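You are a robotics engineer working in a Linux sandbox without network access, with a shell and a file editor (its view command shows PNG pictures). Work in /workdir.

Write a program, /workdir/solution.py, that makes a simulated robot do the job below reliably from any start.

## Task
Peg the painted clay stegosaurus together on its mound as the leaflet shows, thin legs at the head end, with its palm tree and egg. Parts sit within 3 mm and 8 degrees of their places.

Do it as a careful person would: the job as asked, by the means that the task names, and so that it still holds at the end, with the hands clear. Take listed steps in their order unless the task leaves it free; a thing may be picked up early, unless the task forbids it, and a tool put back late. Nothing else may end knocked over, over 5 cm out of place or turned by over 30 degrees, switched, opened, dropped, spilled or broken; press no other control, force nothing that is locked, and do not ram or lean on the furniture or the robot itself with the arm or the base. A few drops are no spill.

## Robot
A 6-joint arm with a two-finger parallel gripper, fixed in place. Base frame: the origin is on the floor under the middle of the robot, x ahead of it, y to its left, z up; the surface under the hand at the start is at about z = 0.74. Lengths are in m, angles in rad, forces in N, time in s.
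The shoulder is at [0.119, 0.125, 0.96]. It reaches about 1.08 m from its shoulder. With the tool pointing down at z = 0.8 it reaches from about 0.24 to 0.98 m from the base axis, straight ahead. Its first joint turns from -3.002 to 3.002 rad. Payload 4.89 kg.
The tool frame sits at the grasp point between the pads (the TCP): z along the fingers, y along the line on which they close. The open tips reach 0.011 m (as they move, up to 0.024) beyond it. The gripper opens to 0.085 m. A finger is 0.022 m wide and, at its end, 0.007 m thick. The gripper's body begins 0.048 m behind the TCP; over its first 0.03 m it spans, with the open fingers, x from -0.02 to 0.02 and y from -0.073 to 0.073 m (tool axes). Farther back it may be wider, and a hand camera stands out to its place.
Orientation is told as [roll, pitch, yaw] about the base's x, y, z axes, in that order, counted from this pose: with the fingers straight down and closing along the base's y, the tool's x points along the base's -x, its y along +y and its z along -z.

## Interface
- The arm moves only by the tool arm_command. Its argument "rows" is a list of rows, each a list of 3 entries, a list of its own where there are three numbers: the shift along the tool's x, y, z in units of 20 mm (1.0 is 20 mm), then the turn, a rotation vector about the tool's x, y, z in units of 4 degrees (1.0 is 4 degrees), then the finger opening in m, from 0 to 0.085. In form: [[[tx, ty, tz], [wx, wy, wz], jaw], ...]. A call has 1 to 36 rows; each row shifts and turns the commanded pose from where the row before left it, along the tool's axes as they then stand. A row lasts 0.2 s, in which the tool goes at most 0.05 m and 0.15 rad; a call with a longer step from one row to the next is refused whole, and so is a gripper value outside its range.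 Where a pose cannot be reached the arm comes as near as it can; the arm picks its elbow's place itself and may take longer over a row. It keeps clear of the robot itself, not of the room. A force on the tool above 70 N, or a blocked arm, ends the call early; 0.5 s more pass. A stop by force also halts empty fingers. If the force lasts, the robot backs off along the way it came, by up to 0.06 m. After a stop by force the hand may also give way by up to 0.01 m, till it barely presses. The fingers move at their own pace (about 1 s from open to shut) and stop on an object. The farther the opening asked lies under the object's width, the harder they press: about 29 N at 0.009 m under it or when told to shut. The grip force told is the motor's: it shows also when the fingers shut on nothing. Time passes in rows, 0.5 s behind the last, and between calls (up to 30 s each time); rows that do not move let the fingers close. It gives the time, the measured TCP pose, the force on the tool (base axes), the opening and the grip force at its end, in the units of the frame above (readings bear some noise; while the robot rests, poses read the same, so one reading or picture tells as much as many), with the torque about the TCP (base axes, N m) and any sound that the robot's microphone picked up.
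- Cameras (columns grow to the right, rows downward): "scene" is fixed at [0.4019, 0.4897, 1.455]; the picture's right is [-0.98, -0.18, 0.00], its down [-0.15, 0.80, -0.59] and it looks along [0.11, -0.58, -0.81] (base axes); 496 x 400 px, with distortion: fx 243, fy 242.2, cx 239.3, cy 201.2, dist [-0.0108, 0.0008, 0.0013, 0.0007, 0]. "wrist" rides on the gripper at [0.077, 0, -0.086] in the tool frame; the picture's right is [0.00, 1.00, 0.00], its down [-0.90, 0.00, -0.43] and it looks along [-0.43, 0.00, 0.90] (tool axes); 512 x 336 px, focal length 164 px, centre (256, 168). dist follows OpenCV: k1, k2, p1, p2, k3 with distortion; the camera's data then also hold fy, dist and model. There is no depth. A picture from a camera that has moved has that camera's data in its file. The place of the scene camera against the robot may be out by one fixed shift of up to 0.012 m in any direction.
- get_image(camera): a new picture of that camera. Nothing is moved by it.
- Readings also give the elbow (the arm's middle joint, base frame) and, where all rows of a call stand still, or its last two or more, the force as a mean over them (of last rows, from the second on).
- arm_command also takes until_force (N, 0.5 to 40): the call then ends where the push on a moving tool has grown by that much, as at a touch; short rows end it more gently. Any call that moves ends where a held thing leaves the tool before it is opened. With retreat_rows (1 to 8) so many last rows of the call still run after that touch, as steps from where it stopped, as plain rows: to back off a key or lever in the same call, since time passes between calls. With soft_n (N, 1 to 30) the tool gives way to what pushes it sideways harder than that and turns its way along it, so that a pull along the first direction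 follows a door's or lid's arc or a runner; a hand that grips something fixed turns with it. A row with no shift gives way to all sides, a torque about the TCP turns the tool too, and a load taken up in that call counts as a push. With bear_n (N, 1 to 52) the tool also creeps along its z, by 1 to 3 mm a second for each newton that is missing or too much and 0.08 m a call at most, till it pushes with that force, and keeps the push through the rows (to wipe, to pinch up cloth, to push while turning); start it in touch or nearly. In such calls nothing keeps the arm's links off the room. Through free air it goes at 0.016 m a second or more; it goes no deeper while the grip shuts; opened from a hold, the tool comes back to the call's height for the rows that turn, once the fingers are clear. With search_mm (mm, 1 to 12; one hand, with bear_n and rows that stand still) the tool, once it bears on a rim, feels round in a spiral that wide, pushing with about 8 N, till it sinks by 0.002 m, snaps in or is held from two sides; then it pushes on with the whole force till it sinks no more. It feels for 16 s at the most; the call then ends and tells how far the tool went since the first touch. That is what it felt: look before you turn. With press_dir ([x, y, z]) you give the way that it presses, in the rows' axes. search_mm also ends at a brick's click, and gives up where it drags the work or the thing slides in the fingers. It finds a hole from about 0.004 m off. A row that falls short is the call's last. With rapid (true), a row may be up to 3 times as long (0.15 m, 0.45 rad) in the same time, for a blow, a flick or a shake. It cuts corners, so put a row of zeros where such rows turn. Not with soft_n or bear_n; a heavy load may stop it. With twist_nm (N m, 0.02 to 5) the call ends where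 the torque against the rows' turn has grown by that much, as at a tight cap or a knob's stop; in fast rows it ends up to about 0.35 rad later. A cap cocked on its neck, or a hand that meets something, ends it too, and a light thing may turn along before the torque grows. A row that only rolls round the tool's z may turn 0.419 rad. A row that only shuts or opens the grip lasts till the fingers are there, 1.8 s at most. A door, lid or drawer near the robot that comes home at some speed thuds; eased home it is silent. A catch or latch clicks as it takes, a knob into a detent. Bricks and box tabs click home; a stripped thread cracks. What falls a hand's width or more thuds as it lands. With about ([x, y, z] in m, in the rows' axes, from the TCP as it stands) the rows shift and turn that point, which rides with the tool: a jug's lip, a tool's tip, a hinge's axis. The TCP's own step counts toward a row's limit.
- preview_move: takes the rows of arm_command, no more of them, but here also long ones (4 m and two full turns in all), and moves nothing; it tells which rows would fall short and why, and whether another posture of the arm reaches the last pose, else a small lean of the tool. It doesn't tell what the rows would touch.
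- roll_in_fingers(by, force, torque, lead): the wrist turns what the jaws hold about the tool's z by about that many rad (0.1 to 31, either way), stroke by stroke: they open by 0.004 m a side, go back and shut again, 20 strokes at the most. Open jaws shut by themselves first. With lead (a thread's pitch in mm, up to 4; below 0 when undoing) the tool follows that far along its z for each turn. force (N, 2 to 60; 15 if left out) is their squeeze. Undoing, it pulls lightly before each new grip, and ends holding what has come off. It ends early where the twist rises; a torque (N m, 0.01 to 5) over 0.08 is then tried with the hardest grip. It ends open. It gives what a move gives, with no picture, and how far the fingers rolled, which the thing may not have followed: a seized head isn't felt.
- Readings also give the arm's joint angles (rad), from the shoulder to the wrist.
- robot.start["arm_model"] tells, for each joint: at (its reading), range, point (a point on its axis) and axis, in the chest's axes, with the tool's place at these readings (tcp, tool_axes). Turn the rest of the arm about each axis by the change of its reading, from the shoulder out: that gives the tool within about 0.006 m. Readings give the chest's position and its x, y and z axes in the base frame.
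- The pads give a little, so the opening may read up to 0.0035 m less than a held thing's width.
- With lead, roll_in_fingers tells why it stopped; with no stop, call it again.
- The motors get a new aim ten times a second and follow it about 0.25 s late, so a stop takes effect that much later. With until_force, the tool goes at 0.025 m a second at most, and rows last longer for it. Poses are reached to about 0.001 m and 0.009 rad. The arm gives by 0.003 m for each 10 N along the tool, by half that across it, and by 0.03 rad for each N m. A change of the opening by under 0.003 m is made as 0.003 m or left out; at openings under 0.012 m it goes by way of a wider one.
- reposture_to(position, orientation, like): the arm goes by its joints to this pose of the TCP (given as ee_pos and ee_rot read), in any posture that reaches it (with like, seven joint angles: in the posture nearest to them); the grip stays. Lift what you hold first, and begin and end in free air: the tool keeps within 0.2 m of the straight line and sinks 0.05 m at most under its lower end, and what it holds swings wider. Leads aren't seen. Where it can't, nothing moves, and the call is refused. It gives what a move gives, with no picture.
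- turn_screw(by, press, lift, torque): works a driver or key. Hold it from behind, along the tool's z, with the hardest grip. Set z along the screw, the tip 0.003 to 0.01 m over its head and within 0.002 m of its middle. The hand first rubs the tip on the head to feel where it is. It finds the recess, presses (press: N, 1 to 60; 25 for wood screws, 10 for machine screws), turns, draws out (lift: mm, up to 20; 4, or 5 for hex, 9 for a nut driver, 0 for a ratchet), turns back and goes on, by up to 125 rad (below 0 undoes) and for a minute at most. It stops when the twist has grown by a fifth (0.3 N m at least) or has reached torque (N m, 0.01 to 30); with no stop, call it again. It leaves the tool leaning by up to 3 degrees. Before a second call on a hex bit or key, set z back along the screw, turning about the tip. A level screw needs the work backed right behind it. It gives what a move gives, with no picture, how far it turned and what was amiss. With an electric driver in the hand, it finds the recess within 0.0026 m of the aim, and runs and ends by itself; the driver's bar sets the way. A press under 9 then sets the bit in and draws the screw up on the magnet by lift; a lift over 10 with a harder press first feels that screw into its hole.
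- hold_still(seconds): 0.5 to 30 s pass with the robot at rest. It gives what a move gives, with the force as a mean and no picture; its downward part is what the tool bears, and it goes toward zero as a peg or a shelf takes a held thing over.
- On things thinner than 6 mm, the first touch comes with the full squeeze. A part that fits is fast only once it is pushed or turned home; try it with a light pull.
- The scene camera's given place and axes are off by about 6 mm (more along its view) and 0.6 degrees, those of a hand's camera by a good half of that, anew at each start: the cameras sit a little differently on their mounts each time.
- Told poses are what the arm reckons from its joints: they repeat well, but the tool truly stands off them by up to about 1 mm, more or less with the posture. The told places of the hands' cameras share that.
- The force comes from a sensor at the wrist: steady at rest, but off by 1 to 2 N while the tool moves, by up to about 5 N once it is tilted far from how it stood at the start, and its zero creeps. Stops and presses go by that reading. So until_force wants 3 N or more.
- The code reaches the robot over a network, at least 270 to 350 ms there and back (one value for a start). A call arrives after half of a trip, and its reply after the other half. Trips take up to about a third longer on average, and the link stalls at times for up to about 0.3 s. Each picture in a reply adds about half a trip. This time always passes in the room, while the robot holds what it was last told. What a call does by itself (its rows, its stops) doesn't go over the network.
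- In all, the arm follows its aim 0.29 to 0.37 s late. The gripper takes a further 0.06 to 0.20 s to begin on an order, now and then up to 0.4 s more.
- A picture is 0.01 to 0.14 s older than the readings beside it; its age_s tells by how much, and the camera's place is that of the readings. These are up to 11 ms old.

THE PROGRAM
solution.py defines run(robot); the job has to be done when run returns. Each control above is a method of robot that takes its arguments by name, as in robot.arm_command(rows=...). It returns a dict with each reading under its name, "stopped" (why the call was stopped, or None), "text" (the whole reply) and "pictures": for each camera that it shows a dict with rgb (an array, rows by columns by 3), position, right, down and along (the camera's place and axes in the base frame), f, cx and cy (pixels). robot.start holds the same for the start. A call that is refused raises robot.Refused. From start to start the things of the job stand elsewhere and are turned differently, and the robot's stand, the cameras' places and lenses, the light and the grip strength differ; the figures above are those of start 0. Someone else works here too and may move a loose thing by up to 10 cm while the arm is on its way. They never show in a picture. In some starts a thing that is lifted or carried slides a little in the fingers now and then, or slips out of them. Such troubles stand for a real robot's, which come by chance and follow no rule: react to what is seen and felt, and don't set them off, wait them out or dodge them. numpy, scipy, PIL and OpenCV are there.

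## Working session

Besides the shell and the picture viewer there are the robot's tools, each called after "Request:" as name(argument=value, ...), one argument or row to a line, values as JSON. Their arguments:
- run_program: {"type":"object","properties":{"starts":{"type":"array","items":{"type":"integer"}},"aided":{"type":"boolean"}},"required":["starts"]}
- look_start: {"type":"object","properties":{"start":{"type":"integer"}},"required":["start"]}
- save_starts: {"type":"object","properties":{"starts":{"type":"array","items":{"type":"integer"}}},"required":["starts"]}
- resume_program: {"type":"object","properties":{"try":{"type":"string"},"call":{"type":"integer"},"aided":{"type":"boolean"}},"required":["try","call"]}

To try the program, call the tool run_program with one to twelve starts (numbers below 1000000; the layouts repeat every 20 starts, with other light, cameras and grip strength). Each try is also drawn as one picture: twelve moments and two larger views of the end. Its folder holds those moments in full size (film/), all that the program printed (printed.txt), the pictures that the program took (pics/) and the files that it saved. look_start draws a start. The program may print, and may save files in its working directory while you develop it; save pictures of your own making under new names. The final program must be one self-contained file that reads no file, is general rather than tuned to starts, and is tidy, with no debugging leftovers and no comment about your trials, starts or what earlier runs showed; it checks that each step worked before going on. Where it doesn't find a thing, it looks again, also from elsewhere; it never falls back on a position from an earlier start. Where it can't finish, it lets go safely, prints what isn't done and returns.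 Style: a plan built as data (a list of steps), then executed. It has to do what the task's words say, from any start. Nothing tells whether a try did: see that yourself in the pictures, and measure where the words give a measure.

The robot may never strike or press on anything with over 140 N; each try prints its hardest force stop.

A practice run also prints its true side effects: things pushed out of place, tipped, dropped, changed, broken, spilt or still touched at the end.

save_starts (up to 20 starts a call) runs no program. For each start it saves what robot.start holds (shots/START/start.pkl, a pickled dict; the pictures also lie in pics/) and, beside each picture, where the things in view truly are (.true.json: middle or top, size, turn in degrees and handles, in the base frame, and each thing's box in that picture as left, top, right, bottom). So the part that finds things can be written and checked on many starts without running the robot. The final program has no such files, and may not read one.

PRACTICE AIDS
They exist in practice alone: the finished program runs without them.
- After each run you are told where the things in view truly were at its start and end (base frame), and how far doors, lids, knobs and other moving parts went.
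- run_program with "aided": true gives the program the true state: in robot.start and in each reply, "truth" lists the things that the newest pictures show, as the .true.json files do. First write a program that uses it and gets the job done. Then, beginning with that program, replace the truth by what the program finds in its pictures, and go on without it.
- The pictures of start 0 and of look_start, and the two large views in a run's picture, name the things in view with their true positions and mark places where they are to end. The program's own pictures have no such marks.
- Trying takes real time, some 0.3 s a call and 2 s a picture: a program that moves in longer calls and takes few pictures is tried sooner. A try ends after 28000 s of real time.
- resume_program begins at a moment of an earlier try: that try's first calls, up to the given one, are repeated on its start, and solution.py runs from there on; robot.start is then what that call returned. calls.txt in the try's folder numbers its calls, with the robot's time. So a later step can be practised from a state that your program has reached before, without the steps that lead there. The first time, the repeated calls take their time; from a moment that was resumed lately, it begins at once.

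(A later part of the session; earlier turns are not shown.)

```bash
cd /workdir; ls; ls dev src; wc -l src/*
```

```text
__pycache__
dev
pics
runs
shots
solution.py
src
start0
v
dev:
ba0.py
base0.py
build.sh
cam0.pkl
e1.py
e2.py
e3.py
e4.py
e5.py
ed.py
fallen.pkl
fin.py
hooks.py
ik.py
lg.sh
lib.sh
m0.npy
mont.py
off.py
ov.py
plates.pkl
probe_drop.py
probe_roll.py
probe_roll2.py
rect.py
rolled.pkl
shp.py
shp1.py
src_012
src_015
st.py
st2.py
t1.py
t10.py
t11.py
t12.py
t13.py
t14.py
t15.py
t16.py
t17.py
t18.py
t19.py
t2.py
t20.py
t21.py
t22.py
t23.py
t24.py
t3.py
t4.py
t5.py
t6.py
t7.py
t8.py
t9.py
tr.py
vis.py

src:
a_geom.py
b_kit.py
c_hand.py
d_vision.py
e_arm.py
f_plan.py
g_scene.py
h_ways.py
i_peg.py
j_job.py
   86 src/a_geom.py
  218 src/b_kit.py
   68 src/c_hand.py
  525 src/d_vision.py
  121 src/e_arm.py
   43 src/f_plan.py
  211 src/g_scene.py
  181 src/h_ways.py
   75 src/i_peg.py
  425 src/j_job.py
 1953 total
```

```bash
cd /workdir; cat src/a_geom.py src/b_*.py src/c_*.py
```

```text
"""Peg the clay stegosaurus together on its mound, in the order of the leaflet.

The wrist camera is first calibrated on the holes of the mound. Parts are found by their paint and
measured by fitting outline models to the pictures. PLAN lists the steps; each one is picked,
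measured in the hand, pegged in under a force guard, let go and checked by eye.
"""
from collections import namedtuple
from itertools import chain, islice, permutations, product

import cv2
import numpy as np
from scipy.optimize import least_squares
from scipy.spatial import ConvexHull
from scipy.spatial.transform import Rotation

MM = 0.001
DEG = np.pi / 180
X, Y, Z = np.eye(3)


# ---------------------------------------------------------------------------------------------
# Poses: 4 x 4 matrices, metres and radians
# ---------------------------------------------------------------------------------------------

def pose(place=(0, 0, 0), axes=np.eye(3)):
    T = np.eye(4)
    T[:3, :3], T[:3, 3] = axes, place
    return T


def turn(vector, about=(0, 0, 0)):
    """The rotation by this rotation vector about a point."""
    R = Rotation.from_rotvec(vector).as_matrix()
    return pose(np.asarray(about) - R @ about, R)


def flat_pose(x, y, z, yaw):
    return pose((x, y, z)) @ turn(Z * yaw)


def shifted(T, shift):
    return pose(shift) @ T


def at_height(T, z):
    return shifted(T, Z * (z - T[2, 3]))


def inverse(T):
    return pose(-T[:3, :3].T @ T[:3, 3], T[:3, :3].T)


def apply(T, points):
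    return np.asarray(points) @ T[:3, :3].T + T[:3, 3]


def unit(vector):
    return vector / np.linalg.norm(vector)


def rotvec(T):
    return Rotation.from_matrix(T[:3, :3]).as_rotvec()


def heading(T):
    return np.arctan2(T[1, 0], T[0, 0])


def roll_of(T):
    return np.arctan2(T[2, 1], T[2, 2])


def angle_between(a, b):
    return np.arccos(np.clip(a @ b, -1, 1))


def swing(a, b):
    """The shortest rotation vector that takes direction a to direction b."""
    axis = np.cross(a, b)
    size = np.linalg.norm(axis)
    return axis / size * angle_between(a, b) if size > 1e-9 else np.zeros(3)


def ramp(value, zero, one):
    return np.clip((value - zero) / (one - zero), 0, 1)


# ---------------------------------------------------------------------------------------------
# The kit. Sizes are in mm. A part's frame has its origin at the foot, x toward the head, z up.
# ---------------------------------------------------------------------------------------------

MOUND_HEIGHT = 20 * MM
RACK_HEIGHT = 14 * MM
BOARD_THICKNESS = 12 * MM
TABLE_GUESS = 0.74

Piece = namedtuple("Piece", "paint points normal", defaults=[None])

# A solid is bounded by planes that face these ways.
FACINGS = np.unique([np.round(unit(np.array(v, float)), 6) for v in product(range(-2, 3), repeat=3) if any(v)], axis=0)


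def lathe(profile, count=24):
    """Points of a round solid, from (z, radius) pairs."""
    angles = np.arange(count) * 2 * np.pi / count
    return np.array([[r * np.cos(a), r * np.sin(a), z] for z, r in profile for a in angles]) * MM


def loft(sections, power=2.0, count=40):
    """Points of a flat-bellied solid, from (x, half width, half height, middle height) sections."""
    angles = np.arange(count) * 2 * np.pi / count
    ring = np.c_[np.cos(angles), np.sin(angles)]
    ring = np.sign(ring) * abs(ring) ** (2 / power)
    return np.array([[x, w * a, max(0, z + h * b)] for x, w, h, z in sections for a, b in ring]) * MM


def block(xs, ys, zs):
    return np.array(list(product(xs, ys, zs)), float) * MM


def round_hole(x, y, z, radius):
    return Piece("hole", lathe([(z, radius)], 16) + np.array([x, y, 0]) * MM, Z)


class Kind:
    """A sort of part: convex pieces, how it stands at the start, and where it is gripped.

    symmetry: the turns about z that leave it the same (0 for a round part).
    stand: the height of its foot over the board. sunk: how deep it stands in its rack.
    grip: the point between the pads, the width there, and how far the tips reach past that point.
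    wobble: the degrees by which it may tilt between the pads.
    play: how far it may stand from where it was fixed, in mm along and degrees about its own axes.
    rolls: whether it is long and round about x, so that it may lie on its side or back.
    """

    def __init__(self, name, pieces, symmetry=1, stand=0.0, grip=((0, 0, 0), 0, 0), wobble=0.0,
                 play=(1, 1, 0.05, 0.01, 0.01, 0.3), rolls=False):
        self.name, self.pieces, self.symmetry = name, pieces, symmetry
        self.wobble, self.play, self.rolls = wobble, play, rolls
        self.paint = pieces[0].paint
        self.stand = stand * MM
        self.sunk = RACK_HEIGHT - self.stand if stand else 0.0
        self.grip_point, self.width, self.overlap = np.array(grip[0]) * MM, grip[1] * MM, grip[2] * MM
        self.solids = [piece.points for piece in pieces if piece.paint != "hole"]
        self.points = np.vstack(self.solids)
        self.middle = (self.points.min(0) + self.points.max(0)) / 2
        painted = np.vstack([piece.points for piece in pieces if piece.paint == self.paint])
        self.paint_middle = (painted.min(0) + painted.max(0)) / 2
        self.paint_radius = np.linalg.norm(painted - self.paint_middle, axis=1).max()
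        self.painted_area = ConvexHull(painted).area / 4
        self.radius = np.linalg.norm(self.points - self.middle, axis=1).max()
        self.bounds = np.array([(points @ FACINGS.T).max(0) for points in self.solids])
        self.skin = np.vstack([skin_points(points, np.clip(self.radius / 20, 2.5 * MM, 6 * MM))
                               for points in self.solids])

    def gap(self, points):
        """The least distance of points in this frame from the part; below 0 where one lies inside."""
        points = points[np.linalg.norm(points - self.middle, axis=1) < self.radius + 0.03]
        heights = points @ FACINGS.T
        return min((heights - bounds).max(1).min(initial=0.03) for bounds in self.bounds)


class Thing:
    """A part and its pose; home is the pose that it began with, views are the pictures that it was found in.

    standing: whether it stands upright on the board or in a rack.
    """

    def __init__(self, kind, T, views=(), standing=False):
        self.kind, self.pose, self.home, self.views, self.standing = kind, T, T, list(views), standing

    @property
    def middle(self):
        return apply(self.pose, self.kind.middle)

    def solids(self):
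        return [apply(self.pose, points) for points in self.kind.solids]

    def hides(self, eye, points):
        """Which points lie behind this thing, as seen from the eye."""
        back = inverse(self.pose)
        start = apply(back, eye)
        rays = apply(back, points) - start
        passing = np.linalg.norm(np.cross(self.kind.middle - start, rays), axis=1) / np.linalg.norm(rays, axis=1)
        near, hidden = passing < self.kind.radius, np.zeros(len(points), bool)
        if near.any():
            rates = rays[near] @ FACINGS.T + 1e-12
            for bounds in self.kind.bounds:
                shares = (bounds - FACINGS @ start) / rates
                enter, leave = np.where(rates < 0, shares, 0).max(1), np.where(rates > 0, shares, 9).min(1)
                hidden[near] |= (enter < leave) & (enter < 0.98)
        return hidden


def skin_points(points, gap):
    """Points spread over the surface of a convex solid, about a gap apart."""
    faces = points[ConvexHull(points, qhull_options="QJ").simplices]
    spread = []
    for a, b, c in faces:
        n = int(max(np.linalg.norm(b - a), np.linalg.norm(c - a), np.linalg.norm(c - b)) / gap) + 1
        i, j = np.triu_indices(n + 1)
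        spread.append(a + np.outer(i / n, b - a) + np.outer((j - i) / n, c - a))
    spread = np.vstack(spread)
    return spread[np.unique(np.round(spread / gap), axis=0, return_index=True)[1]]


def leg_kind(name, radius):
    return Kind(name, [
        Piece("green", lathe([(18.3, radius - 0.17), (44.5, radius - 0.68), (46, radius - 1.68)], 32)),
        Piece("cuff", lathe([(12, radius), (17.5, radius)])),
        Piece(None, lathe([(0, 1.8), (1.5, 2.6), (12, 2.6)], 12)),
        Piece("peg", lathe([(46, 2.6), (54.5, 2.6), (56, 1.7)], 12)),
    ], symmetry=0, stand=2, grip=((0, 0, 30), 2 * radius, 12))


def plate_kind(paint, half_width, waist, top):
    outline = [(5.5, 15), (half_width, waist - 1), (half_width, waist + 1), (1.2, top)]
    blade = np.vstack([block((-x, x), (-3.2, 3.2), [z]) for x, z in outline])
    return Kind(paint + " plate", [Piece(paint, blade), Piece(paint, block((-5.7, 5.7), (-2.6, 2.6), (0, 16)))],
                symmetry=2, stand=2, grip=((0, 0, 28), 7, 6))


def body_kind():
    half = [(0, 28, 41.3), (22, 27.8, 40.5), (40, 25.9, 39), (54, 23.3, 34), (64, 20.4, 29.8), (71.7, 16.5, 24)]
    pieces = [Piece("green", loft([(s * x, w, h, 15.7) for x, w, h in half for s in (-1, 1) if x or s > 0], 2.38))]
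    for x, z, slope in [(-52, 50.4, 2.1), (-27, 55.4, 0.75), (0, 56.6, 0), (27, 55.4, -0.75), (52, 50.4, -2.1)]:
        rim = np.vstack([block([x + s * 6.1], (-3.03, 3.03), [z + s * slope]) for s in (-1, 1)])
        pieces.append(Piece("hole", rim, Z))
    pieces += [Piece("hole", block([s * 71.7], (-4, 4), (10, 18)), s * X) for s in (-1, 1)]
    return Kind("body", pieces, symmetry=2, grip=((0, 0, 22), 57, 10), play=(1.5, 1, 0.2, 0.4, 0.4, 0.7), rolls=True)


def crown_kind():
    angles = np.arange(16) * np.pi / 8
    leaf = np.array([[17.85 + 8.8 * np.cos(a), 5.2 * np.sin(a), z] for a in angles for z in (11.4, 15.8)]) * MM
    pieces = [Piece("green", apply(turn(Z * k * np.pi / 4), leaf)) for k in range(8)]
    return Kind("palm crown", pieces + [Piece("green", lathe([(0, 8.4), (20, 8), (26, 3)]))],
                symmetry=8, grip=((0, 0, 13.5), 54, 8.5))


THIN_LEG = leg_kind("thin leg", 10)
THICK_LEG = leg_kind("thick leg", 13)
BODY = body_kind()
HEAD = Kind("head", [
    Piece("green", loft([(0, 14.76, 15.6, 10.72), (31.3, 11.59, 12.17, 10.84)])),
    Piece("green", loft([(29.3, 11.83, 11.18, 9.67), (34.3, 13.55, 13.06, 9.89), (41.3, 13.69, 13.69, 9.6),
                         (49.3, 11.64, 12.32, 9.64), (56.3, 9.34, 9.33, 9.19), (61.3, 5.28, 5.43, 9.51),
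                         (63, 2, 1.8, 9.57)])),
    Piece("peg", block((-17.3, 0), (-4, 4), (7, 15))),
], grip=((27, 0, 10.5), 26, 7.5), rolls=True)
HEAD_EYES = np.array([[46.5, 11, 17], [46.5, -11, 17]]) * MM
TAIL = Kind("tail", [
    Piece("green", loft([(0, 14.87, 15.7, 10.4), (-30.8, 12.84, 13.33, 9), (-62.8, 9.97, 11.97, 7.78),
                         (-88.8, 7.54, 8.44, 7.06), (-91.1, 5.53, 6.21, 7)])),
    Piece("peg", block((0, 17.5), (-4, 4), (7, 15))),
    round_hole(-48, 0, 20.7, 2.06), round_hole(-76, 0, 16.6, 2.06),
], grip=((-30, 0, 9.5), 26, 7), play=(1.5, 1, 0.4, 1, 1, 1), rolls=True)
YELLOW_PLATE = plate_kind("yellow", 9.5, 24.3, 34.9)
ORANGE_PLATE = plate_kind("orange", 11.1, 26.5, 40)
RED_PLATE = plate_kind("red", 12.5, 29.6, 47)
SPIKE = Kind("tail spike", [
    Piece("cream", lathe([(17.2, 5), (20, 6.2), (26, 5.9), (34, 4), (43.5, 0.8)], 20)),
    Piece("peg", lathe([(0, 1.1), (1.2, 1.8), (17, 1.8)], 12)),
], symmetry=0, stand=1, grip=((0, 0, 22.5), 12, 5.5), wobble=3)
EGG = Kind("egg", [
    Piece("blue", lathe([(0, 6), (3.5, 8), (11, 9.7), (17, 9.6), (22, 7.7), (25.5, 5), (27.8, 1)], 32)),
], symmetry=0, stand=7, grip=((0, 0, 14.5), 20, 4))
TRUNK = Kind("palm trunk", [
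    Piece("bark", lathe([(12, 8.6), (60, 7.9), (110.5, 6.85)])),
    Piece(None, lathe([(0, 2), (1.5, 3), (12, 3)], 12)),
    Piece("peg", lathe([(111, 3.2), (119, 3.2), (121, 2)], 12)),
], symmetry=0, stand=2, grip=((0, 0, 90), 15.2, 8), play=(0.5, 0.5, 0.2, 1, 1, 0.01))
CROWN = crown_kind()

# The mound's frame lies on its top, amid the four leg holes; the egg's hollow is at the head end.
MOUND_HOLES = np.array([[30, 15.5, 0], [30, -15.5, 0], [-30, 15.5, 0], [-30, -15.5, 0], [-82, -43, 0]]) * MM
MOUND_OUTLINE = np.array([[128 * np.sign(np.cos(a)) * abs(np.cos(a)) ** 0.5,
                           72 * np.sign(np.sin(a)) * abs(np.sin(a)) ** 0.5, z]
                          for a in np.arange(40) * np.pi / 20 for z in (-20, 0)]) * MM
MOUND = Kind("mound", [Piece(None, MOUND_OUTLINE), round_hole(75, 36, 0, 9)]
             + [round_hole(x, y, 0, 2.8) for x, y, _ in MOUND_HOLES / MM])


def rack_hole(kind):
    """The radius in mm of the hole in which a part stands in its rack; 0 for a slot."""
    return 0 if kind.symmetry else {SPIKE: 2.3, EGG: 9}.get(kind, 3.2)


def rack_kind(slots):
    """The strip that holds parts of these kinds at these poses; its frame lies on its top."""
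    places = np.array([T[:2, 3] for _, T in slots]) / MM
    pieces = [Piece(None, block(*zip(places.min(0) - 19, places.max(0) + 19), (-RACK_HEIGHT / MM, 0)))]
    for (kind, T), (x, y) in zip(slots, places):
        if rack_hole(kind):
            pieces.append(round_hole(x, y, 0, rack_hole(kind)))
        else:
            pieces.append(Piece("hole", apply(at_height(T, 0), block((-6.5, 6.5), (-3.4, 3.4), [0])), Z))
    return Kind("rack", pieces)


# What the kit holds, in the order in which it is told apart: large things first.
CONTENTS = [BODY, TAIL, HEAD, CROWN, THICK_LEG, THICK_LEG, THIN_LEG, THIN_LEG, TRUNK, EGG, RED_PLATE,
            ORANGE_PLATE, ORANGE_PLATE, YELLOW_PLATE, YELLOW_PLATE, SPIKE, SPIKE]


# ---------------------------------------------------------------------------------------------
# The hand, as boxes in the tool frame
# ---------------------------------------------------------------------------------------------

DOWN = pose(axes=np.diag([-1.0, 1.0, -1.0]))
WIDE_OPEN = 0.085
ARM_BASE, HOUSING_RADIUS = np.array([0.06, 0, 0.96]), 0.06


def tip_reach(opening):
    """How far the finger tips stand beyond the tool point."""
    return 0.024 - 0.057 * (1 - np.sqrt(1 - ((opening / 2 - 0.0063) / 0.057) ** 2))


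def finger_boxes(opening):
    """Pads, finger links and palm, each as its low and its high corner."""
    tip, inner = tip_reach(opening) / MM, opening / 2 / MM
    boxes = [[(-20, -73, -80), (20, 73, -48)]]
    for half_depth, near, far, low, high in [
            (11, inner, inner + 7.5, tip - 38, tip),
            (11, inner + 6, inner + 14, tip - 38, tip - 17),
            (19.5, inner + 1, inner + 20, tip - 52, tip - 38),
            (19.5, min(inner + 1, 0.6 * inner + 8), min(inner + 45, 75), -50, tip - 50)]:
        boxes += [[(-half_depth, near, low), (half_depth, far, high)],
                  [(-half_depth, -far, low), (half_depth, -near, high)]]
    return np.array(boxes) * MM


WRIST_BOXES = np.array([[(-39, -48, -135), (39, 48, -72)], [(-52, -52, -300), (52, 52, -135)],
                        [(30, -24, -125), (102, 24, -76)]]) * MM


def hand_boxes(opening):
    return np.concatenate([finger_boxes(opening), WRIST_BOXES])


def box_clearance(boxes, points):
    """The least distance of any point from any box; below 0 where one lies inside."""
    points = points[((points > boxes[:, 0].min(0) - 0.02) & (points < boxes[:, 1].max(0) + 0.02)).all(1)]
    if len(points) == 0:
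        return 0.02
    gaps = np.maximum(boxes[:, None, 0] - points, points - boxes[:, None, 1])
    return (np.linalg.norm(np.maximum(gaps, 0), axis=2) + np.minimum(gaps.max(2), 0)).min()


def box_corners(boxes):
    return np.array([corner for box in boxes for corner in product(*box.T)])


def lowest(T, points):
    return apply(T, points)[:, 2].min()


def way_out(tool):
    """The steepest direction in which the open pads slide off a part."""
    closing = tool[:3, 1]
    return unit(Z - closing * closing[2])


def wrist_joints(tool):
    """The middles of the wrist's three housings, from the hand back to the forearm."""
    last = tool[:3, 3] - 0.242 * tool[:3, 2]
    x, y, _ = last - ARM_BASE
    bearing = np.arctan2(y, x) - np.arcsin(0.134 / np.hypot(x, y))
    left = np.array([-np.sin(bearing), np.cos(bearing), 0])
    middle = last + 0.1 * unit(np.cross(left, tool[:3, 2]))
    return np.array([last, middle, middle - 0.134 * left])
```

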